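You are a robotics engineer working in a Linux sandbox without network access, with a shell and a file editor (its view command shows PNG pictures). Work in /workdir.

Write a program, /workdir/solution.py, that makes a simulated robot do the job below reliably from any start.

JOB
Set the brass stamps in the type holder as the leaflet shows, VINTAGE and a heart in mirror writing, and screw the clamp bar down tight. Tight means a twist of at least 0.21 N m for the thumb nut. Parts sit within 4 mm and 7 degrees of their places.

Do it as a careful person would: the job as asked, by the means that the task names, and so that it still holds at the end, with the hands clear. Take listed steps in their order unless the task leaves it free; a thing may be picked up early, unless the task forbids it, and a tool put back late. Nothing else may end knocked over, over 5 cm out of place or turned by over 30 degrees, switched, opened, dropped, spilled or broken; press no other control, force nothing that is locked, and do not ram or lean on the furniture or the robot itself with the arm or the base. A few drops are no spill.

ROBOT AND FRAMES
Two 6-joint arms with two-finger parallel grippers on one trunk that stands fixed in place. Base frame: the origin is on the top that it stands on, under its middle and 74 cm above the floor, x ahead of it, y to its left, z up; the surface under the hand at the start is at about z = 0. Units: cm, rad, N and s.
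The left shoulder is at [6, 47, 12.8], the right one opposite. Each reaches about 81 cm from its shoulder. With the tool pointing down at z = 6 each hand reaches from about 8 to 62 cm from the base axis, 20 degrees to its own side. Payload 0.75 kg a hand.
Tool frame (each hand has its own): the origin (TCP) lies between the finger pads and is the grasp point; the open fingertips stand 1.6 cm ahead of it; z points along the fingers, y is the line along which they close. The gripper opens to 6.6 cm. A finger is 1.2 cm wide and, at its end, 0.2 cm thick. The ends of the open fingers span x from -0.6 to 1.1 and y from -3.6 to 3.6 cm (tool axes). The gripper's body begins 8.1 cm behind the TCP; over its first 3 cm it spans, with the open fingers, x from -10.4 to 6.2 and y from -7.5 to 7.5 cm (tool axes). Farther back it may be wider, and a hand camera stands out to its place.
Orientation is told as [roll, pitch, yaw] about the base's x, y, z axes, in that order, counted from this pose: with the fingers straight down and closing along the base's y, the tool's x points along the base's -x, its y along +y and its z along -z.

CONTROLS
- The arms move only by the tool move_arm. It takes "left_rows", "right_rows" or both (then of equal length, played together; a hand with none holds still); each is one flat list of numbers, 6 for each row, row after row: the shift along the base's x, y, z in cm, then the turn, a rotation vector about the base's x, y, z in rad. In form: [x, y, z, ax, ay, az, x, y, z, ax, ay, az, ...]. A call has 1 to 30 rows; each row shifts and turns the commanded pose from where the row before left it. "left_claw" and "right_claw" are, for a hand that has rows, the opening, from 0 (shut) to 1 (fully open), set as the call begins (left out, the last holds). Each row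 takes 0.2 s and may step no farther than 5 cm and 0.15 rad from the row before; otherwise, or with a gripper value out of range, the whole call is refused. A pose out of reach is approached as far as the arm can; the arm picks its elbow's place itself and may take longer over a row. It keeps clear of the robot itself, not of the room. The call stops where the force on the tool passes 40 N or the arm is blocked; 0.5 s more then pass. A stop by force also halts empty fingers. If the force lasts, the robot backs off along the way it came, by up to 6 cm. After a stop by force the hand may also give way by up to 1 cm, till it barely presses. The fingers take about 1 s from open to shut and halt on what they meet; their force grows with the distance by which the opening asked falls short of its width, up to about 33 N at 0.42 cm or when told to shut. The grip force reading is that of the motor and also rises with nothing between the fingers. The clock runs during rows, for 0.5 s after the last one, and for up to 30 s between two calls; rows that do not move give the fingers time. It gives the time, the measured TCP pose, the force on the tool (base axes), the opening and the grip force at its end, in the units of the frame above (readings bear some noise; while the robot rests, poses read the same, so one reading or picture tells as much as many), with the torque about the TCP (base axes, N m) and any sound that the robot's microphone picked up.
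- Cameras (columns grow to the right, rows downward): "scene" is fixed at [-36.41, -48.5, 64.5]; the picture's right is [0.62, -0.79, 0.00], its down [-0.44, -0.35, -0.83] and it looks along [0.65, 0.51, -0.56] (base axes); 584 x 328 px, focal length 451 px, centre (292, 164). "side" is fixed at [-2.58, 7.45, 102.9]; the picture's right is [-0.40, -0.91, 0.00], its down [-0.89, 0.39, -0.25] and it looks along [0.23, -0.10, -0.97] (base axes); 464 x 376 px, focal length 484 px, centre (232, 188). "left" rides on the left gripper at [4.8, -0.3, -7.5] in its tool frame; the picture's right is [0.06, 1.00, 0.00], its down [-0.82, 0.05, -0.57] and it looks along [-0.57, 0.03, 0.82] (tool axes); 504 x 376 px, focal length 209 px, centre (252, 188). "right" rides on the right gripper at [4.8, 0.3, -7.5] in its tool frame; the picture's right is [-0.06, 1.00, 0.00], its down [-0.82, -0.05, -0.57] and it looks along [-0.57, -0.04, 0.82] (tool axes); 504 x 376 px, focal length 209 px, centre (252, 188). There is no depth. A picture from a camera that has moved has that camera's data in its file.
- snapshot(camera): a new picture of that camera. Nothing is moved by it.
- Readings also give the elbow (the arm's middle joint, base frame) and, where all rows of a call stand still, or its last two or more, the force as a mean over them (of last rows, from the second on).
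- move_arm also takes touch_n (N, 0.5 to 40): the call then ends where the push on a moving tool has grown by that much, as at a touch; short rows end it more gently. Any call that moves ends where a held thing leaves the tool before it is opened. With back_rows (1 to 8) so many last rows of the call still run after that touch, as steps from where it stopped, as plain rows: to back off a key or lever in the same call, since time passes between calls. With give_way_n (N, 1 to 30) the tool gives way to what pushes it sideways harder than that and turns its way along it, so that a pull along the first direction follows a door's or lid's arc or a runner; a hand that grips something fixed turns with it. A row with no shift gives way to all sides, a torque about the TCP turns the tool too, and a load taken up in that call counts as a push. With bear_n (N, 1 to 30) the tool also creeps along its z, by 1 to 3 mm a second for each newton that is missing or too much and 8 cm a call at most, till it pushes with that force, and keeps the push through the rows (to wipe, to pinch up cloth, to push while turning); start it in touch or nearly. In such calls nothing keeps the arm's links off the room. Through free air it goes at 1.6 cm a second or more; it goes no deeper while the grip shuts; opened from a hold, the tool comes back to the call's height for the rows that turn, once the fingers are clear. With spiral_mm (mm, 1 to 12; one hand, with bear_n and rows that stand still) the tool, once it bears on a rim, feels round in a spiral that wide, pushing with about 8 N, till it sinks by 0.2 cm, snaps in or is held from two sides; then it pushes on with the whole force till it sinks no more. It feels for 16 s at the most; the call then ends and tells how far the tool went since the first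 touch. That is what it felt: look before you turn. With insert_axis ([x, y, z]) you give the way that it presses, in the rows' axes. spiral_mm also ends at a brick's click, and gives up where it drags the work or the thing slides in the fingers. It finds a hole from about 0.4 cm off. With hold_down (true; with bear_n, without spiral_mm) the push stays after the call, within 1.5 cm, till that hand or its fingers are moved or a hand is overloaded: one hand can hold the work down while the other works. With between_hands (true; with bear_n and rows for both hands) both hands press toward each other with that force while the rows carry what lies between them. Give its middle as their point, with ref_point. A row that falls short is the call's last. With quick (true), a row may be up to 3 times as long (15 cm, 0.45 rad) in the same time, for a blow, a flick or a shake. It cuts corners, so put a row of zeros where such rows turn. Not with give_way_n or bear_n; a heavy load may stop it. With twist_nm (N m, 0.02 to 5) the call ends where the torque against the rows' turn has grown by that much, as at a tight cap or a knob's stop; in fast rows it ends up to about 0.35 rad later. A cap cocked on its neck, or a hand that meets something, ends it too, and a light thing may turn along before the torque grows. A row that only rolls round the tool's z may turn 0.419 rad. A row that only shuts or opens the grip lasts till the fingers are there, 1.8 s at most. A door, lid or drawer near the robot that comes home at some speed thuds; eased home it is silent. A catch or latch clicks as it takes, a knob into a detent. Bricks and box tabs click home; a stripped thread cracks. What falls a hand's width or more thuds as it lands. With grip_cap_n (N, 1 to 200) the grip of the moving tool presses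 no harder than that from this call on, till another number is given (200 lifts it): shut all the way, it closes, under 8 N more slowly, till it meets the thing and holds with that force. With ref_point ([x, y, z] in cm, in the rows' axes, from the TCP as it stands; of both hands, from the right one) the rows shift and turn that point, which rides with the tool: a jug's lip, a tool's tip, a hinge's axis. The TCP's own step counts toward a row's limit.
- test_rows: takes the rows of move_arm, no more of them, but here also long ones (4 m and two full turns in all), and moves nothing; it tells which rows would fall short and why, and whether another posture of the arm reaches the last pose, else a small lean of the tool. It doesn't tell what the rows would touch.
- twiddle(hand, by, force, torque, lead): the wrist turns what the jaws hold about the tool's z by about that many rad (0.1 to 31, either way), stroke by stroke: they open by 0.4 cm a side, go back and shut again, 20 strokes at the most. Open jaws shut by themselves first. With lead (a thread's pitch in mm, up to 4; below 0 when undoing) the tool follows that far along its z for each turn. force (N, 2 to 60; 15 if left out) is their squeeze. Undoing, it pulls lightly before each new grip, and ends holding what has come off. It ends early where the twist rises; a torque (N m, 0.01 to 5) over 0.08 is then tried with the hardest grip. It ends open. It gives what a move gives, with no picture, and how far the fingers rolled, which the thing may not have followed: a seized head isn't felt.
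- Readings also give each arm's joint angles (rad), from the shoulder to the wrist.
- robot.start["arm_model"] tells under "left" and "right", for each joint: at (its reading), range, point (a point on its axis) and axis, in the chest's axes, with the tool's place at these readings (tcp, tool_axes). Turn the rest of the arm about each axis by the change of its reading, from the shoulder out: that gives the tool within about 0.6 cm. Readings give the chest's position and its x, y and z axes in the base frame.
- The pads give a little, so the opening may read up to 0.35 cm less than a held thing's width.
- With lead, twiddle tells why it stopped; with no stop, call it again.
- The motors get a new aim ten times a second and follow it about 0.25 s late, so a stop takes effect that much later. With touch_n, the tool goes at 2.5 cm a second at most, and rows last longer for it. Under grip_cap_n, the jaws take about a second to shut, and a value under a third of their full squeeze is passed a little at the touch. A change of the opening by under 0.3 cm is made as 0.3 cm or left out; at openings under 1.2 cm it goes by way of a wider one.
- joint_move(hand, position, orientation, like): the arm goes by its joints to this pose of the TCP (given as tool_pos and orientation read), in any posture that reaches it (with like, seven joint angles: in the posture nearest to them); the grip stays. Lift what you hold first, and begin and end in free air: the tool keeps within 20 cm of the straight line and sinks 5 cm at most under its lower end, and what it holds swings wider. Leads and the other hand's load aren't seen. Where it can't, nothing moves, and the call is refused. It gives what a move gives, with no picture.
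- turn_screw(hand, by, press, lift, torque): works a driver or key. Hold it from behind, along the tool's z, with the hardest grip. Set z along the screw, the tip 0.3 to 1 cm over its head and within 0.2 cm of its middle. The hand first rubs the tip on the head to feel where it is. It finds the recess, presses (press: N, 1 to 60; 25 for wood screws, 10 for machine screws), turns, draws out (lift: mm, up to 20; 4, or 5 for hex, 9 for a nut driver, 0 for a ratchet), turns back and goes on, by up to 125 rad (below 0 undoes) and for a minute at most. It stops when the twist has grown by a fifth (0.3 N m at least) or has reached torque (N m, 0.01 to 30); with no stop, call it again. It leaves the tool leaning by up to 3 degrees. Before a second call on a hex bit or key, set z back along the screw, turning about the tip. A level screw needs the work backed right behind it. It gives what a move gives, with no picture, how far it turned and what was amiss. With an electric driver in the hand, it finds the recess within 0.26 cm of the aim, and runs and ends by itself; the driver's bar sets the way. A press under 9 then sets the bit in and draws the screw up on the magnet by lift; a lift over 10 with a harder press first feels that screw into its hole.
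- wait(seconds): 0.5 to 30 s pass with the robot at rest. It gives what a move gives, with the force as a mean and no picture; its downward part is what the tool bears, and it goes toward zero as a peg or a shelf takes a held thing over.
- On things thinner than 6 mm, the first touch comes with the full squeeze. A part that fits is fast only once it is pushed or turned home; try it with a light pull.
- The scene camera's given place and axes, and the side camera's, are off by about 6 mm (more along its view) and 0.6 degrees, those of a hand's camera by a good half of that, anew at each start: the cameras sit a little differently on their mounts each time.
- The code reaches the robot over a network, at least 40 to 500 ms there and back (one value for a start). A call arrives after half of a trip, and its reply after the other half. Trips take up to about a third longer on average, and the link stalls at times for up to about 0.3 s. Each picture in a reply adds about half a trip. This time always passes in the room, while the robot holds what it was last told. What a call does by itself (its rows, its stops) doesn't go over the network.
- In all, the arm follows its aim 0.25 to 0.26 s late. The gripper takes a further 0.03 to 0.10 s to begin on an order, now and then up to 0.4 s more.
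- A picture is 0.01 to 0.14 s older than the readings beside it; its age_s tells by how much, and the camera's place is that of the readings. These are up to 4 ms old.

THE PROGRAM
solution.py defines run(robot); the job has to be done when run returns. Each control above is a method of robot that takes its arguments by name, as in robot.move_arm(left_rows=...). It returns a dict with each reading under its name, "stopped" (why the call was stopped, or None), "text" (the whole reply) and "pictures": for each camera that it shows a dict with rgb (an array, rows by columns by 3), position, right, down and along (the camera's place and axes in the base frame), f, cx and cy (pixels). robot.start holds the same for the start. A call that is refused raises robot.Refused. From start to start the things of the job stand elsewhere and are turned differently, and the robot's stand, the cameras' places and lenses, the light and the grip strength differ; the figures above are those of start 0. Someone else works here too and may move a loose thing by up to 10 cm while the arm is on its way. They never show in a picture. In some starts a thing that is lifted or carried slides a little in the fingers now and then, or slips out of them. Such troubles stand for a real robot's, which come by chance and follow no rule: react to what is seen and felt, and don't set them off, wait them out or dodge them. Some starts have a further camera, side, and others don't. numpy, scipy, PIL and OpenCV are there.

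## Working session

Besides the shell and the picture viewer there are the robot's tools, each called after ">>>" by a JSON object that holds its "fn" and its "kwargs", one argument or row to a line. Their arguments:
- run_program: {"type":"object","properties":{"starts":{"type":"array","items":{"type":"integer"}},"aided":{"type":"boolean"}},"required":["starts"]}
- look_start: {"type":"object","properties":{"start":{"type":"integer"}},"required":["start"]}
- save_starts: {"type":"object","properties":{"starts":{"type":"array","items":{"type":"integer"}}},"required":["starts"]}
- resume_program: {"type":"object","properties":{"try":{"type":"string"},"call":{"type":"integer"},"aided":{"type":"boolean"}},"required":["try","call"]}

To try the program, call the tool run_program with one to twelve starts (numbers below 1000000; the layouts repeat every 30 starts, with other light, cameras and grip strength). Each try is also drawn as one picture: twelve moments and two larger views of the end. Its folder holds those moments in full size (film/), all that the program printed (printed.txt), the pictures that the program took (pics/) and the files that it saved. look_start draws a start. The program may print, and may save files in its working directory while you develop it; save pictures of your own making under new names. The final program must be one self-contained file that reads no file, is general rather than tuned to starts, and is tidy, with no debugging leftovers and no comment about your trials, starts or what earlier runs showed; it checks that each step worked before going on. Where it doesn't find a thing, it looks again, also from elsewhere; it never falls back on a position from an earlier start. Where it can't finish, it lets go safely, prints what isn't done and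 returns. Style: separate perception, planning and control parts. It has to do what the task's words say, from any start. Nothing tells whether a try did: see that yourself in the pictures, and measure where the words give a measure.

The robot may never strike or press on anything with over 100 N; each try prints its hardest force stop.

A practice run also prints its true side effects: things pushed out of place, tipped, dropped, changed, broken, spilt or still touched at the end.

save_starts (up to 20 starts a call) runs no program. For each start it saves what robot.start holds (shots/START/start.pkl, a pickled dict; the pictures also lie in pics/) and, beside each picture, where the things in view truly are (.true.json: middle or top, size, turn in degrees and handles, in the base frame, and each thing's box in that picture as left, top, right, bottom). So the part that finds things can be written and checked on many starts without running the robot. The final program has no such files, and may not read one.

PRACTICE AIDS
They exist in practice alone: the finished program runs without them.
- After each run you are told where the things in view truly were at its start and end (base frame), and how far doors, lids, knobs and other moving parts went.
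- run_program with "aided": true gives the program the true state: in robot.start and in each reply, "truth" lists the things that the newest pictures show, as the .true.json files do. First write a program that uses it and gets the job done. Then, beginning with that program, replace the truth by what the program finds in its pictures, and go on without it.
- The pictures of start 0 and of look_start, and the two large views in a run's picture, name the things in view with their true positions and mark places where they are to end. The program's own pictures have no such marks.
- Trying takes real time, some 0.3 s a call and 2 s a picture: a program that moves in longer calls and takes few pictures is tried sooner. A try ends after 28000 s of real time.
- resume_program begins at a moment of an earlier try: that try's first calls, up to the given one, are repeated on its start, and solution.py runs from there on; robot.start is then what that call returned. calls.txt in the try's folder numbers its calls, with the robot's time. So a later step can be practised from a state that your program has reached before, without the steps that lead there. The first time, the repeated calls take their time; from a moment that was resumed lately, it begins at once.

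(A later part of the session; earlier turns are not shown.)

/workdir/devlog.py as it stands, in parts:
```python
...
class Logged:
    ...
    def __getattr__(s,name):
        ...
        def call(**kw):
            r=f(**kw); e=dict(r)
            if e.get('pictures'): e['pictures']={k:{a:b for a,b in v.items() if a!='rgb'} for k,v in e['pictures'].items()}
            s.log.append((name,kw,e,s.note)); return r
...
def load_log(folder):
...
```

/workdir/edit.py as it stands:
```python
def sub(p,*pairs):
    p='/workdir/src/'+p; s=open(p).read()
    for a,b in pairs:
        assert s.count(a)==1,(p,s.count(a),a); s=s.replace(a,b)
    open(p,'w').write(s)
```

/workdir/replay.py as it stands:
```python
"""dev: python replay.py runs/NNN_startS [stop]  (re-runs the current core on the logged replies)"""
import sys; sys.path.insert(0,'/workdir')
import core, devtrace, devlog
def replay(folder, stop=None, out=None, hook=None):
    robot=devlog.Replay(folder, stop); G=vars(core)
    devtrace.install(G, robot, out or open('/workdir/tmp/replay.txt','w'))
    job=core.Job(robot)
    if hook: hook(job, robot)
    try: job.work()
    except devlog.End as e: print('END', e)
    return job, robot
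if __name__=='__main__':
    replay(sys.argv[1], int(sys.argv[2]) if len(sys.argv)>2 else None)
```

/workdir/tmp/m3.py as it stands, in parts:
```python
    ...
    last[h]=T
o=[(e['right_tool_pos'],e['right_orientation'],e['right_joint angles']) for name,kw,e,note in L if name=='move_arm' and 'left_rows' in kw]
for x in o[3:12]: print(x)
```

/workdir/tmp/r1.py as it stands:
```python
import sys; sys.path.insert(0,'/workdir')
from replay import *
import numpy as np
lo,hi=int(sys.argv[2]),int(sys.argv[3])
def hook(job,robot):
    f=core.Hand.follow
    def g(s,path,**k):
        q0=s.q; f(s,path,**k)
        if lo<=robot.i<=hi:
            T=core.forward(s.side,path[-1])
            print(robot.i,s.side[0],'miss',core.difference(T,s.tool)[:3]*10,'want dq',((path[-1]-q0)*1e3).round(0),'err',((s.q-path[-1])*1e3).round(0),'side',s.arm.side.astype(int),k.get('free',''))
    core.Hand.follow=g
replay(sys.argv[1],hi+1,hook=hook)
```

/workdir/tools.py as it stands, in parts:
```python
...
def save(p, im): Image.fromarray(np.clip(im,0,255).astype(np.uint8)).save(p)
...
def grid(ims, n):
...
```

>>> {"fn": "run_program", "kwargs": {
  "starts": [30,31,32,34,35,38],
  "aided": true
}}

```text
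start 30: the program ran to its end; ended at 1291 s after 808 calls; force stops 0; side effects: none; picture: runs/014_start30/film.png
truly, at the start (base frame, cm): type holder middle [21.0, 5.5, 2.6], turned -90.0 degrees; letter v stamp middle [29.6, 20.5, 2.3], turned -176.0 degrees; letter i stamp middle [15.6, -21.8, 2.3], turned -9.0 degrees; letter n stamp middle [28.6, -28.8, 2.3], turned 141.0 degrees; letter t stamp middle [34.6, -13.2, 2.3], turned 75.0 degrees; letter a stamp middle [14.6, -3.0, 2.3], turned -165.0 degrees; letter g stamp middle [36.0, -0.4, 2.3], turned -28.0 degrees; letter e stamp middle [16.0, -25.6, 2.3], turned 12.0 degrees; heart stamp middle [28.0, 11.0, 2.3], turned 102.0 degrees; blue clamp bar middle [35.1, 34.0, 1.1], turned 177.0 degrees; thumb nut middle [39.0, 26.9, 1.2], turned -171.0 degrees; letter l stamp middle [32.5, -9.5, 2.3], turned -94.0 degrees; letter h stamp middle [32.5, 14.0, 2.3], turned -90.0 degrees; leaflet middle [48.5, 2.0, 13.3], turned -90.0 degrees; type board middle [24.0, 2.0, 0.6], turned -90.0 degrees
truly, at the end (base frame, cm): type holder middle [21.0, 5.5, 2.6], turned -90.0 degrees; letter v stamp middle [21.0, -8.5, 3.7], turned -90.0 degrees; letter i stamp middle [21.0, -6.9, 3.7], turned -90.0 degrees; letter n stamp middle [21.0, -5.4, 3.7], turned 90.0 degrees; letter t stamp middle [21.0, -3.6, 3.7], turned -90.0 degrees; letter a stamp middle [21.0, -1.7, 3.7], turned -90.0 degrees; letter g stamp middle [21.0, 0.5, 3.7], turned -90.0 degrees; letter e stamp middle [21.0, 2.5, 3.7], turned -90.0 degrees; heart stamp middle [28.9, 8.9, 2.3], turned 21.0 degrees; blue clamp bar middle [35.1, 34.0, 1.0], turned 178.0 degrees; thumb nut middle [39.0, 26.9, 1.2], turned -170.0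 degrees; letter h stamp middle [32.5, 14.0, 2.3], turned -90.0 degrees; letter l stamp middle [32.5, -9.5, 2.3], turned -94.0 degrees
[180] Setback: N is not where it was
[195] Setback: N is not where it was
[210] Setback: N is not where it was
[225] Setback: N is not where it was
[240] Setback: N is not where it was
[283] Setback: the right arm was stopped: stopped in row 4 (right hand): the held thing left the tool; the commanded pose is now the measured one
[408] Setback: the left arm was stopped: stopped in row 18 (left hand): the held thing left the tool; the commanded pose is now the measured one
[436] Setback: the fingers met something on the way to heart
[508] Setback: not found: heart
[567] Setback: not found: heart
[627] Setback: not found: heart
[686] Setback: not found: heart
[745] Setback: not found: heart
[805] Setback: not found: heart
[808] Not done: heart is not in its place; bar is not in its place; nut is not in its place; the nut is not tight

start 31: the program ran to its end; ended at 911 s after 547 calls; force stops 0; side effects: none; picture: runs/014_start31/film.png
truly, at the start (base frame, cm): type holder middle [20.1, 0.5, 2.6], turned -89.0 degrees; letter v stamp middle [33.2, 4.6, 2.3], turned 176.0 degrees; letter i stamp middle [17.6, -26.1, 2.3], turned 155.0 degrees; letter n stamp middle [11.3, -12.9, 2.3], turned -68.0 degrees; letter t stamp middle [36.1, -24.5, 2.3], turned 1.0 degrees; letter a stamp middle [16.0, -32.7, 2.3], turned -62.0 degrees; letter g stamp middle [31.7, -24.8, 2.3], turned -72.0 degrees; letter e stamp middle [13.4, -18.7, 2.3], turned 152.0 degrees; heart stamp middle [33.7, -10.8, 2.3], turned -89.0 degrees; blue clamp bar middle [37.3, 24.6, 1.4], turned 68.0 degrees; thumb nut middle [29.4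, 29.0, 1.3], turned -40.0 degrees; leaflet middle [48.5, -3.0, 13.3], turned -90.0 degrees; letter h stamp middle [31.4, 9.2, 2.3], turned -89.0 degrees; type board middle [23.1, -3.0, 0.6], turned -89.0 degrees; letter l stamp middle [31.8, -14.3, 2.3], turned -93.0 degrees
truly, at the end (base frame, cm): type holder middle [20.0, 0.5, 2.6], turned -89.0 degrees; letter v stamp middle [20.3, -13.5, 3.7], turned -89.0 degrees; letter i stamp middle [20.3, -11.9, 3.7], turned 91.0 degrees; letter n stamp middle [20.2, -10.4, 3.7], turned -89.0 degrees; letter t stamp middle [20.2, -8.6, 3.7], turned -89.0 degrees; letter a stamp middle [20.1, -6.7, 3.7], turned -89.0 degrees; letter g stamp middle [20.1, -4.5, 3.7], turned -89.0 degrees; letter e stamp middle [20.1, -2.5, 3.7], turned -89.0 degrees; heart stamp middle [20.0, -0.5, 3.7], turned -89.0 degrees; blue clamp bar middle [19.9, 4.4, 3.0], turned -89.0 degrees; thumb nut middle [19.9, 6.0, 4.1], turned 28.0 degrees; letter l stamp middle [31.8, -14.3, 2.3], turned -93.0 degrees; leaflet middle [34.9, 84.0, 13.3], turned -90.0 degrees; letter h stamp middle [31.4, 9.2, 2.3], turned -89.0 degrees
[387] Setback: nut is not where it was
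[547] Done: the line is set and the clamp is tight.

start 32: the program ran to its end; ended at 1049 s after 550 calls; force stops 0; side effects: none; picture: runs/014_start32/film.png
truly, at the start (base frame, cm): type holder middle [26.0, 0.5, 2.6], turned -90.0 degrees; letter v stamp middle [32.5, 7.8, 2.3], turned 144.0 degrees; letter i stamp middle [25.8, -34.7, 1.2], turned -95.0 degrees; letter n stamp middle [35.9, -31.2, 2.3], turned 159.0 degrees; letter t stamp middle [36.3, -1.6, 2.3], turned 96.0 degrees; letter a stamp middle [15.3, -26.4, 2.3], turned 56.0 degrees; letter g stamp middle [32.9, -14.5, 2.3], turned 5.0 degrees; letter e stamp middle [32.2, -22.0, 2.3], turned 153.0 degrees; heart stamp middle [37.8, 13.2, 2.3], turned 153.0 degrees; blue clamp bar middle [18.1, -4.1, 1.6], turned -112.0 degrees; thumb nut middle [40.5, 29.1, 1.2], turned -37.0 degrees; letter h stamp middle [37.5, 9.0, 2.3], turned -90.0 degrees; letter l stamp middle [37.5, -14.5, 2.3], turned -94.0 degrees; type board middle [29.0, -3.0, 0.6], turned -90.0 degrees; leaflet middle [54.2, -2.2, 13.3], turned -91.0 degrees
truly, at the end (base frame, cm): type holder middle [25.9, 0.5, 2.6], turned -90.0 degrees; letter v stamp middle [26.0, -13.5, 3.7], turned -90.0 degrees; letter i stamp middle [25.9, -11.9, 3.7], turned 90.0 degrees; letter n stamp middle [25.9, -10.3, 3.7], turned 90.0 degrees; letter t stamp middle [26.0, -8.6, 3.7], turned -90.0 degrees; letter a stamp middle [25.9, -6.6, 3.7], turned -90.0 degrees; letter g stamp middle [25.9, -4.4, 3.7], turned -90.0 degrees; letter e stamp middle [25.9, -2.5, 3.7], turned -90.0 degrees; heart stamp middle [26.0, -0.5, 3.7], turned -90.0 degrees; blue clamp bar middle [25.9, 4.5, 3.0], turned -90.0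 degrees; thumb nut middle [25.9, 6.0, 4.1], turned 56.0 degrees; letter l stamp middle [37.5, -14.5, 2.3], turned -94.0 degrees; leaflet middle [39.9, 84.0, 13.3], turned -90.0 degrees; letter h stamp middle [37.5, 9.0, 2.3], turned -90.0 degrees
[113] Setback: V is not where it was
[385] Setback: nut is not where it was
[550] Done: the line is set and the clamp is tight.

start 34: the program ran to its end; ended at 942 s after 566 calls; force stops 0; side effects: none; picture: runs/014_start34/film.png
truly, at the start (base frame, cm): type holder middle [17.8, 2.7, 2.6], turned -102.0 degrees; letter v stamp middle [38.3, 21.8, 2.3], turned 88.0 degrees; letter i stamp middle [45.5, -24.2, 1.1], turned 81.0 degrees; letter n stamp middle [29.8, -1.6, 2.3], turned 25.0 degrees; letter t stamp middle [33.2, 4.6, 2.3], turned 115.0 degrees; letter a stamp middle [15.3, -19.8, 2.3], turned 83.0 degrees; letter g stamp middle [34.6, -17.2, 2.3], turned -148.0 degrees; letter e stamp middle [26.1, -27.5, 2.3], turned 132.0 degrees; heart stamp middle [34.4, -0.3, 2.3], turned -150.0 degrees; blue clamp bar middle [27.5, 32.8, 1.6], turned -5.0 degrees; thumb nut middle [31.7, 21.0, 1.7], turned 158.0 degrees; letter h stamp middle [37.5, 14.0, 2.3], turned -90.0 degrees; type board middle [29.0, 2.0, 0.6], turned -90.0 degrees; letter l stamp middle [37.5, -9.5, 2.3], turned -94.0 degrees; leaflet middle [53.7, 1.9, 13.3], turned -90.0 degrees
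truly, at the end (base frame, cm): type holder middle [17.8, 2.7, 2.6], turned -102.0 degrees; letter v stamp middle [15.0, -11.0, 3.7], turned -102.0 degrees; letter i stamp middle [15.3, -9.4, 3.7], turned -102.0 degrees; letter n stamp middle [15.6, -7.9, 3.7], turned 78.0 degrees; letter t stamp middle [16.0, -6.2, 3.7], turned -102.0 degrees; letter a stamp middle [16.4, -4.3, 3.7], turned -102.0 degrees; letter g stamp middle [16.8, -2.1, 3.7], turned -102.0 degrees; letter e stamp middle [17.2, -0.2, 3.7], turned -102.0 degrees; heart stamp middle [17.6, 1.8, 3.7], turned -102.0 degrees; blue clamp bar middle [18.6, 6.7, 3.0], turned -102.0 degrees; thumb nut middle [18.9, 8.1, 4.1], turned 35.0 degrees; letter h stamp middle [37.5, 14.0, 2.3], turned -90.0 degrees; letter l stamp middle [37.5, -9.5, 2.3], turned -94.0 degrees
[566] Done: the line is set and the clamp is tight.

start 35: the program ran to its end; ended at 1353 s after 834 calls; force stops 0; side effects: none; picture: runs/014_start35/film.png
truly, at the start (base frame, cm): type holder middle [14.9, -10.0, 2.6], turned 78.0 degrees; letter v stamp middle [33.0, 15.6, 2.3], turned -171.0 degrees; letter i stamp middle [40.5, -26.9, 2.3], turned 141.0 degrees; letter n stamp middle [46.0, -30.0, 1.1], turned -93.0 degrees; letter t stamp middle [33.4, 6.8, 2.3], turned -60.0 degrees; letter a stamp middle [27.7, -20.0, 2.3], turned 10.0 degrees; letter g stamp middle [33.0, -18.3, 2.3], turned 175.0 degrees; letter e stamp middle [29.1, 0.6, 2.3], turned -55.0 degrees; heart stamp middle [35.8, -4.6, 2.3], turned 140.0 degrees; blue clamp bar middle [30.3, 26.6, 1.6], turned 128.0 degrees; thumb nut middle [22.2, 25.7, 1.7], turned 158.0 degrees; letter h stamp middle [37.5, 9.0, 2.3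], turned -90.0 degrees; letter l stamp middle [37.5, -14.5, 2.3], turned -94.0 degrees; type board middle [29.0, -3.0, 0.6], turned -90.0 degrees; leaflet middle [53.5, -3.0, 13.3], turned -90.0 degrees
truly, at the end (base frame, cm): type holder middle [14.9, -9.8, 2.6], turned 78.0 degrees; letter v stamp middle [17.8, 3.8, 3.7], turned 78.0 degrees; letter i stamp middle [17.5, 2.2, 3.7], turned -102.0 degrees; letter n stamp middle [17.1, 0.8, 3.7], turned -102.0 degrees; letter t stamp middle [16.8, -1.0, 3.7], turned 78.0 degrees; letter a stamp middle [16.4, -2.9, 3.7], turned 78.0 degrees; letter g stamp middle [15.9, -5.0, 3.7], turned 78.0 degrees; letter e stamp middle [15.5, -6.9, 3.7], turned 78.0 degrees; heart stamp middle [15.1, -8.9, 3.7], turned 78.0 degrees; blue clamp bar middle [14.0, -13.8, 3.0], turned 77.0 degrees; thumb nut middle [13.7, -15.2, 4.1], turned 42.0 degrees; letter l stamp middle [37.5, -14.5, 2.3], turned -94.0 degrees; letter h stamp middle [37.5, 9.0, 2.3], turned -90.0 degrees
[87] Setback: not found: I
[556] Setback: nut is not where it was
[616] Setback: the board, the holder or the leaflet was not found
[834] Done: the line is set and the clamp is tight.

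start 38: the program ran to its end; ended at 1145 s after 687 calls; force stops 0; side effects: none; picture: runs/014_start38/film.png
truly, at the start (base frame, cm): type holder middle [29.9, -8.0, 2.6], turned 93.0 degrees; letter v stamp middle [41.7, -4.0, 2.3], turned 169.0 degrees; letter i stamp middle [21.6, -20.4, 2.3], turned -140.0 degrees; letter n stamp middle [35.5, -41.3, 0.9], turned 136.0 degrees; letter t stamp middle [42.8, -9.3, 2.3], turned 8.0 degrees; letter a stamp middle [25.5, -38.4, 2.3], turned 47.0 degrees; letter g stamp middle [37.6, -3.6, 2.3], turned -73.0 degrees; letter e stamp middle [36.5, -16.3, 2.3], turned -150.0 degrees; heart stamp middle [38.9, -25.4, 2.3], turned 37.0 degrees; blue clamp bar middle [42.0, 14.5, 1.6], turned -86.0 degrees; thumb nut middle [37.7, 23.8, 1.3], turned -177.0 degrees; letter l stamp middle [42.5, -19.5, 2.3], turned -94.0 degrees; letter h stamp middle [42.5, 4.0, 2.3], turned -90.0 degrees; type board middle [34.0, -8.0, 0.6], turned -90.0 degrees; leaflet middle [58.6, -8.4, 13.3], turned -90.0 degrees
truly, at the end (base frame, cm): type holder middle [30.0, -8.0, 2.6], turned 93.0 degrees; letter v stamp middle [29.3, 6.0, 3.7], turned 93.0 degrees; letter i stamp middle [29.4, 4.4, 3.7], turned 93.0 degrees; letter n stamp middle [29.5, 2.9, 3.7], turned -87.0 degrees; letter t stamp middle [29.6, 1.1, 3.7], turned 93.0 degrees; letter a stamp middle [29.7, -0.8, 3.7], turned 93.0 degrees; letter g stamp middle [29.7, -3.0, 3.7], turned 93.0 degrees; letter e stamp middle [29.9, -5.0, 3.7], turned 93.0 degrees; heart stamp middle [29.9, -7.0, 3.7], turned 93.0 degrees; blue clamp bar middle [30.2, -12.0, 3.0], turned 93.0 degrees; thumb nut middle [30.2, -13.5, 4.1], turned -23.0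 degrees; letter l stamp middle [42.5, -19.5, 2.3], turned -94.0 degrees; type board middle [34.0, -8.0, 0.6], turned -90.0 degrees
[141] Setback: the fingers met something on the way to V
[183] Setback: I is not where it was
[687] Done: the line is set and the clamp is tight.
```

```bash
cd /workdir; awk '($1>=165 && $1<=300) || ($1>=395 && $1<=510)' runs/014_start30/trace.txt | grep -vE "lined|lower|release" | cut -c1-175 | sed 's/  */ /g'
```

```text
 166 in hand True fit [ 0.19 -0.13 0.29] sup 0.98 
 169 in hand True fit [ 0.19 -0.14 0.3 ] sup 0.98 
 176 check I [12.63 -0.04 2.53] yaw -0 tilt 0 | true [12.4 0. ] z 2.58 yaw 0 tilt 0
 176 PICK N right [ 28.35 -28.87 2.31] yaw -39 tilt 0 lean 0 open 4.0 cost 0.0 -> seat
 180 confirm N False [0. 0. 0.] 0.76
 180 !!!! Setback: N is not where it was
 184 track True {'board': (75, 83), 'holder': (135, 172)} [-0.17 -0.04 0.01]
 191 inspected [ 28.35 -28.87 2.31] sought [] unknown []
 191 [ 28.24 -28.81 2.33] yaw -39 tilt 0 | N [34.5 7.59 1.21] yaw 50 tilt 0 | true [34.3 7.6] z 1.18 yaw -129 tilt 0
 191 PICK N right [ 28.24 -28.81 2.33] yaw -39 tilt 0 lean 0 open 4.0 cost 0.0 -> seat
 195 confirm N False [0. 0. 0.] 0.73
 195 !!!! Setback: N is not where it was
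 206 inspected [ 28.24 -28.81 2.33] sought [] unknown []
 206 [ 28.22 -28.81 2.34] yaw -39 tilt 0 | N [34.48 7.59 1.22] yaw 50 tilt 0 | true [34.3 7.6] z 1.18 yaw -129 tilt 0
 206 PICK N right [ 28.22 -28.81 2.34] yaw -39 tilt 0 lean 0 open 4.0 cost 0.0 -> seat
 210 confirm N False [0. 0. 0.] 0.76
 210 !!!! Setback: N is not where it was
 221 inspected [ 28.22 -28.81 2.34] sought [] unknown []
 221 [ 28.23 -28.81 2.34] yaw -39 tilt 0 | N [34.5 7.57 1.22] yaw 50 tilt 0 | true [34.3 7.6] z 1.18 yaw -129 tilt 0
 221 PICK N right [ 28.23 -28.81 2.34] yaw -39 tilt 0 lean 0 open 4.0 cost 0.0 -> seat
 225 confirm N False [0. 0. 0.] 0.77
 225 !!!! Setback: N is not where it was
 236 inspected [ 28.23 -28.81 2.34] sought [] unknown []
 236 [ 28.22 -28.81 2.33] yaw 141 tilt 0 | N [34.48 7.55 1.21] yaw -130 tilt 0 | true [34.3 7.6] z 1.18 yaw -129 tilt 0
 236 PICK N right [ 28.22 -28.81 2.33] yaw -39 tilt 0 lean 0 open 4.0 cost 0.0 -> seat
 240 confirm N False [0. 0. 0.] 0.77
 240 !!!! Setback: N is not where it was
 251 inspected [ 28.22 -28.81 2.33] sought [] unknown []
 251 [ 28.21 -28.82 2.34] yaw 140 tilt 0 | N [34.5 7.57 1.22] yaw -130 tilt 0 | true [34.3 7.6] z 1.18 yaw -129 tilt 0
 251 PICK N right [ 28.21 -28.82 2.34] yaw -40 tilt 0 lean 0 open 4.0 cost 0.0 -> seat
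 259 in hand True fit [0.07 0.07 2.8 ] sup 0.64 
 260 held [0.22 0. 1.5 ] want [0.22 0. 1.6 ] w 2.11 f 31.6
 262 in hand True fit [0.02 0.28 0.8 ] sup 0.97 SLID [-0.05 0.21 -2. ] 
 262 track True {'board': (37, 37), 'holder': (74, 74)} [ 0.17 -0.01 -0.01]
 265 in hand True fit [0.08 0.06 3.32] sup 0.97 
 275 check N [10.88 0.01 2.53] yaw -0 tilt 0 | true [10.7 0. ] z 2.58 yaw 180 tilt 0
 275 PICK T right [ 34.29 -13.18 2.31] yaw 75 tilt 0 lean 0 open 4.0 cost 0.7 -> seat
 282 in hand True fit [0.08 0.01 0.22] sup 0.98 
 283 !!!! Setback: the right arm was stopped: stopped in row 4 (right hand): the held thing left the tool; the commanded pose is now the measured one
 294 inspected [ 34.29 -13.18 2.31] sought [] unknown []
 294 [ 34.14 -13.16 2.31] yaw 76 tilt 0 | T [18.77 13.52 1.19] yaw 166 tilt 0 | true [18.6 13.5] z 1.18 yaw 165 tilt 0
 294 PICK T right [ 34.14 -13.16 2.31] yaw 76 tilt 0 lean 0 open 4.0 cost 0.3 -> seat
 406 in hand True fit [ 0.1 -0.07 3.42] sup 0.96 
 407 held [ 0.25 -0. 1.57] want [0.27 0. 1.6 ] w 2.12 f 32.0
 408 !!!! Setback: the left arm was stopped: stopped in row 18 (left hand): the held thing left the tool; the commanded pose is now the measured one
 418 inspected [27.78 11.01 2.29] sought [] unknown []
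 418 [28.49 8.86 2.23] yaw 21 tilt 90 | heart [-3.38 7.92 1.11] yaw 111 tilt 90 | true [-3.4 7.9] z 1.18 yaw 111 tilt 180
 420 PICK heart right [28.49 8.86 2.23] yaw 21 tilt 90 lean 40 open 4.3 cost 1.4 -> [30. 0. 2.47] yaw 111 tilt 11
 436 !!!! Setback: the fingers met something on the way to heart
 448 inspected [28.49 8.86 2.23] sought ['heart'] unknown [[29.0, 9.0]]
 448 survey
 498 confirm bar True [0.06 0.02 0.01] 0.67
 498 confirm nut True [ 0.07 -0.03 -0. ] 0.70
 498 survey done: holder [20.68 5.5 1.12] yaw -90 tilt 0 sought ['heart'] unknown [[29.0, 9.0]]
 508 inspected [29.07 9.04 1.82] sought ['heart'] unknown [[29.0, 9.0]]
 508 !!!! Setback: not found: heart
 508 survey
```

```bash
cd /workdir && cat > show.py <<'E'
"""dev: python show.py runs/X call call ... [-z x y size]  -> tmp/a.png of the last picture at or before each call"""
import sys; from tools import *; from devlog import load_log
a=sys.argv[2:]; z=None
if '-z' in a: z=[int(v) for v in a[a.index('-z')+1:]]; a=a[:a.index('-z')]
st,log,_=load_log(sys.argv[1]); ims=[]
for c in map(int,a):
    while not log[c-1][2].get('pictures'): c-=1
    im=list(log[c-1][2]['pictures'].values())[0]['rgb'].copy()
    if z: im=up(im[z[1]-z[2]:z[1]+z[2],z[0]-z[2]:z[0]+z[2]],190/z[2])
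    cv2.putText(im,str(c),(5,20),0,.6,(0,255,0),1); ims.append(im)
save('/workdir/tmp/a.png',grid(ims,4 if z else 3))
E
python show.py runs/014_start30 178 180 259 262 411 413 415 417 441 443 445 447 -z 252 170 100; python - <<'E'
import sys; sys.path.insert(0,'/workdir')
from devlog import *
st,log,_=load_log('/workdir/runs/014_start30')
for i in (282,283,284,407,408,409): print(i,log[i-1][0],{k:v for k,v in log[i-1][1].items() if 'rows' not in k},log[i-1][2]['text'][:150].replace('\n',' '),[log[i-1][2].get(k) for k in('left_tool_pos','left_width','right_tool_pos','right_width')],[l for l in log[i-1][2]['text'].split('\n') if 'sound' in l or 'micro' in l])
E
```

```text
282 snapshot {'camera': 'right'} taken [None, None, None, None] []
283 move_arm {} clock: 448.9 left_tool_pos: [26.36, 45.57, 20.12] left_orientation: [-0.023, -0.032, -0.061] left_wrist_force: [-0.2, 0.5, -1.5] left_torque: [0.05, - [[26.36, 45.57, 20.12], 3.31, [34.2, -13.2, 9.7], 0.0] []
284 move_arm {'right_claw': 0.0} clock: 449.9 left_tool_pos: [26.34, 45.57, 20.12] left_orientation: [-0.023, -0.03, -0.061] left_wrist_force: [0.1, -0.2, -1.7] left_mean force: [-0.1 [[26.34, 45.57, 20.12], 3.31, [34.25, -13.17, 9.7], 0.0] []
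407 move_arm {} clock: 613.5 left_tool_pos: [27.76, 10.34, 9.63] left_orientation: [-0.005, -0.035, -1.407] left_wrist_force: [1.0, -1.0, -2.6] left_torque: [-0.01, 0 [[27.76, 10.34, 9.63], 2.12, [26.72, -46.03, 20.22], 3.4] []
408 move_arm {} clock: 618.1 left_tool_pos: [23.46, 6.48, 10.19] left_orientation: [-0.044, 0.033, 0.408] left_wrist_force: [-0.1, 0.5, 0.2] left_torque: [0.03, -0.02 [[23.46, 6.48, 10.19], 0.0, [26.7, -46.03, 20.21], 3.4] []
409 move_arm {'left_claw': 0.0} clock: 619.1 left_tool_pos: [23.46, 6.48, 10.19] left_orientation: [-0.044, 0.033, 0.408] left_wrist_force: [0.0, 1.0, 0.3] left_mean force: [-0.31, - [[23.46, 6.48, 10.19], 0.0, [26.7, -46.03, 20.21], 3.4] []
```

View /workdir/tmp/a.png

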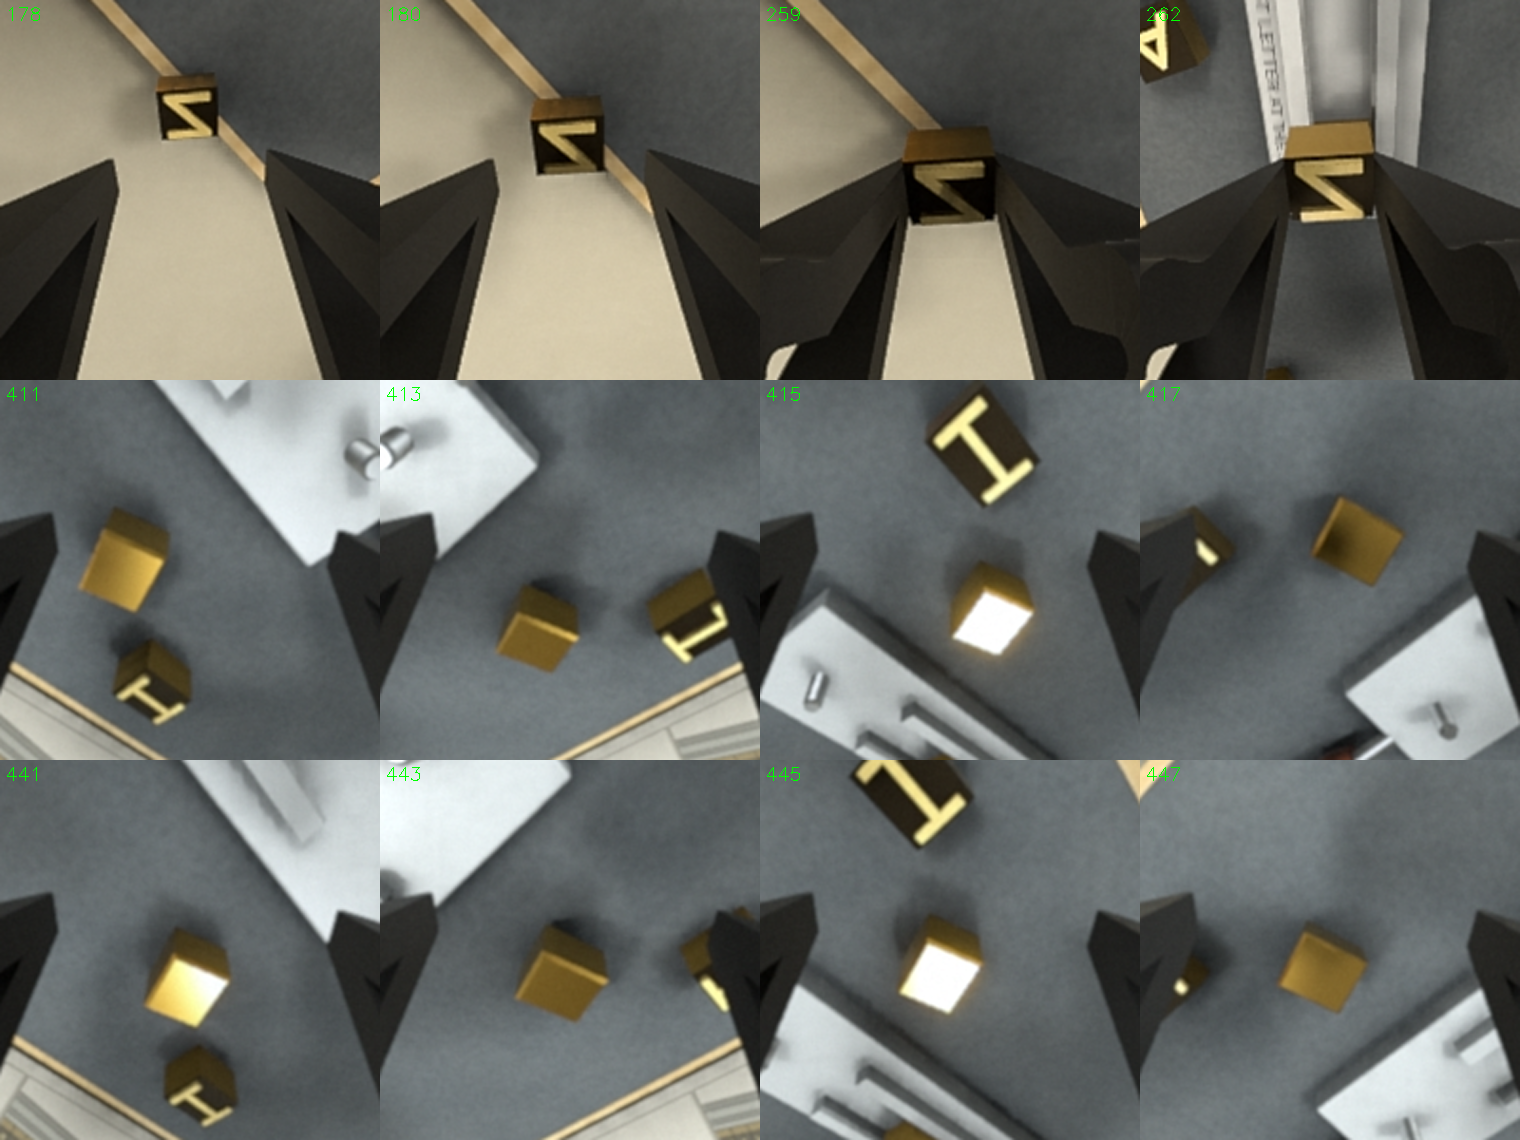

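```bash
cd /workdir && python tmp/r1.py runs/014_start30 420 437 | grep miss | cut -c1-150; grep -h SLID runs/014_*/trace.txt | sed 's/  */ /g' | cut -c1-110; for s in 31 32 34 35 38; do echo == $s; grep -E "!!!!|False|gently" runs/014_start$s/trace.txt | sed 's/  */ /g' | sed -E 's/\[([-0-9. ]{30})[-0-9. ]*([-0-9. ]{45})\]/[..\2]/' | cut -c1-150; done
```

```text
420 l miss [-0.77  0.22  1.38] want dq [  985.  -731.   391.   -52.   581. -2908.] err [ -9. -14.   5.  10.  -6. -10.] side [ 1 -1 -1  1  1 -1] 
421 r miss [-4.42  1.66 -1.01] want dq [ 927. 1087. -798.  719. -586. 1781.] err [  1.  -6.  29.  49. -24. -60.] side [ 1  1 -1  1 -1  1] 
423 r miss [-2.49  4.17  0.75] want dq [ 13.  89. -12.   3. -52. -19.] err [  1.   2.  10.  49. -16. -59.] side [ 1  1 -1  1 -1 -1] 
424 r miss [-2.75  2.92  0.34] want dq [ -1.  -2. -10. -49.  16.  59.] err [  1.   0.  11.  41. -12. -51.] side [-1 -1 -1 -1  1  1] 
425 r miss [-2.47  3.94  0.84] want dq [ -1.  -0. -11. -41.  12.  51.] err [  1.   2.   8.  46. -12. -61.] side [-1  0 -1 -1  1  1] 
426 r miss [-1.94  3.04  2.82] want dq [ -1.  -2.  -8. -46.  12.  61.] err [  0.  -4.  10.  41. -12. -57.] side [-1 -1 -1 -1  1  1] 
427 r miss [-2.44  2.6  -0.66] want dq [ -0.   4. -10. -41.  12.  57.] err [  1.   2.   9.  37. -10. -50.] side [ 0  1 -1 -1  1  1] 
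428 r miss [-1.99  4.29  2.43] want dq [ -1.  -2.  -9. -37.  10.  50.] err [  1.  -2.  10.  49. -18. -61.] side [-1 -1 -1 -1  1  1] 
430 r miss [-2.42  3.26 -1.14] want dq [ -1.   1.  -9. -50.  16.  63.] err [  1.   6.   6.  41.  -9. -56.] side [ 0  1 -1 -1  1  1] 
431 r miss [-1.44  4.82  3.02] want dq [ -1.  -6.  -6. -41.   9.  56.] err [  0.   1.   4.  47. -13. -55.] side [-1 -1 -1 -1  1  1] 
432 r miss [-1.26  5.35  3.22] want dq [ -0.  -1.  -4. -47.  13.  55.] err [  1.   1.   4.  50. -16. -59.] side [ 0  0 -1 -1  1  1] 
433 r miss [-0.52  4.11  2.19] want dq [ -1.  -1.  -4. -50.  16.  59.] err [  1.  -0.   5.  37. -17. -50.] side [-1  0 -1 -1  1  1] 
434 r miss [-2.09  3.15  1.73] want dq [ -1.   0.  -5. -37.  17.  50.] err [  1.   1.   4.  35.  -6. -50.] side [-1  0 -1 -1  1  1] 
435 r miss [-0.62  4.11  2.  ] want dq [ -1.  -1.  -4. -35.   6.  50.] err [  1.   1.   5.  37. -16. -51.] side [-1  0 -1 -1  1  1] 
436 r miss [-3.64  3.02 -0.33] want dq [ 26.  62. -48. -29. -15.  56.] err [  4.   0.  12.  40. -15. -54.] side [ 1  1 -1 -1 -1  1] False
 262 in hand True fit [0.02 0.28 0.8 ] sup 0.97 SLID [-0.05 0.21 -2. ] 
 311 in hand True fit [ 0.1 -0.06 4.93] sup 0.90 SLID [ 0.09 -0.04 5.76] 
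 304 in hand True fit [0.06 0.04 5.75] sup 0.94 SLID [ 0.01 -0. 5.94] 
 203 in hand True fit [ 0.1 -0.17 2.08] sup 0.60 SLID [ 0.36 -0.06 0.96] 
 229 in hand True fit [ 0.13 -0.12 5.97] sup 0.97 SLID [ 0.09 -0.16 3.48] 
 279 in hand True fit [0.01 0.35 5.81] sup 0.95 SLID [-0.01 0.19 3.47] 
 524 in hand True fit [ 0.01 -0.01 1.83] sup 0.77 SLID [-0.06 -0.05 -7.67] wide 0.80
== 31
 387 confirm nut False [0. 0. 0.] 0.35
 387 !!!! Setback: nut is not where it was
 491 gently 26.9 False idle 0.06 [..9 0.05 0.1 0.07 0.11 0.07 0.05 0.07 0.09 0.08] [-5.51 -0.02 4.19]
 526 gently 29.8 True idle 0.06 [.. 0.09 0.05 0.08 0.09 0.23 0.22 0.31 0.33 0.38] [-5.41 0.04 4.15]
 547 !!!! Done: the line is set and the clamp is tight.
== 32
 113 confirm V False [0. 0. 0.] 0.00
 113 !!!! Setback: V is not where it was
 385 confirm nut False [0. 0. 0.] 0.39
 385 !!!! Setback: nut is not where it was
 496 gently 26.9 False idle 0.07 [..07 0.1 0.07 0.06 0.1 0.09 0.09 0.11 0.09 0.09] [-5.43 0.04 4.2 ]
 529 gently 29.9 True idle 0.07 [..0.07 0.04 0.08 0.08 0.13 0.14 0.19 -0.03 0.37] [-5.47 -0.04 4.14]
 550 !!!! Done: the line is set and the clamp is tight.
== 34
 507 gently 26.9 False idle 0.06 [.. 0.06 0.05 0.06 0.07 0.08 0.09 0.08 0.05 0.06] [-5.5 -0.03 4.18]
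 544 gently 30.2 True idle 0.06 [.. 0.05 0.05 0.08 0.05 0.17 0.12 0.16 0.29 0.36] [-5.58 -0.04 4.16]
 566 !!!! Done: the line is set and the clamp is tight.
== 35
 87 !!!! Setback: not found: I
 235 confirm N False [0. 0. 0.] 0.24
 289 confirm N False [0. 0. 0.] 0.25
 317 confirm N False [0. 0. 0.] 0.30
 537 lower (0, 0, 1.0) at [-0.07 0.07 1.66] False F [-2.3, -3.7, 16.8]
 540 lower (0, 0, 1.0) at [-0.04 -0.01 1.66] False F [-0.7, -3.3, 18.0]
 543 lower (-0.13, 0, 1.0) at [-0.13 0.01 1.66] False F [-0.7, -3.8, 18.4]
 556 confirm nut False [0. 0. 0.] 0.00
 556 !!!! Setback: nut is not where it was
 616 !!!! Setback: the board, the holder or the leaflet was not found
 770 gently 26.8 False idle 0.08 [.. 0.05 0.03 0.08 0.08 0.08 0.05 0.14 0.07 0.1 ] [-5.46 -0.01 4.24]
 814 gently 30.9 True idle 0.08 [.. 0.19 0.22 0.21 0.27 0.21 0.18 0.15 0.27 0.46] [-5.32 -0.12 4.18]
 834 !!!! Done: the line is set and the clamp is tight.
== 38
 141 !!!! Setback: the fingers met something on the way to V
 183 confirm I False [0. 0. 0.] 0.00
 183 !!!! Setback: I is not where it was
 624 gently 26.9 False idle 0.06 [..7 0.08 0.05 0.08 0.07 0.03 0.08 0.1 0.07 0.05] [-5.46 0.01 4.23]
 668 gently 30.3 True idle 0.07 [.. 0.03 0.08 0.16 0.19 0.17 0.24 0.31 0.34 0.41] [-5.55 0.19 4.17]
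 687 !!!! Done: the line is set and the clamp is tight.
```

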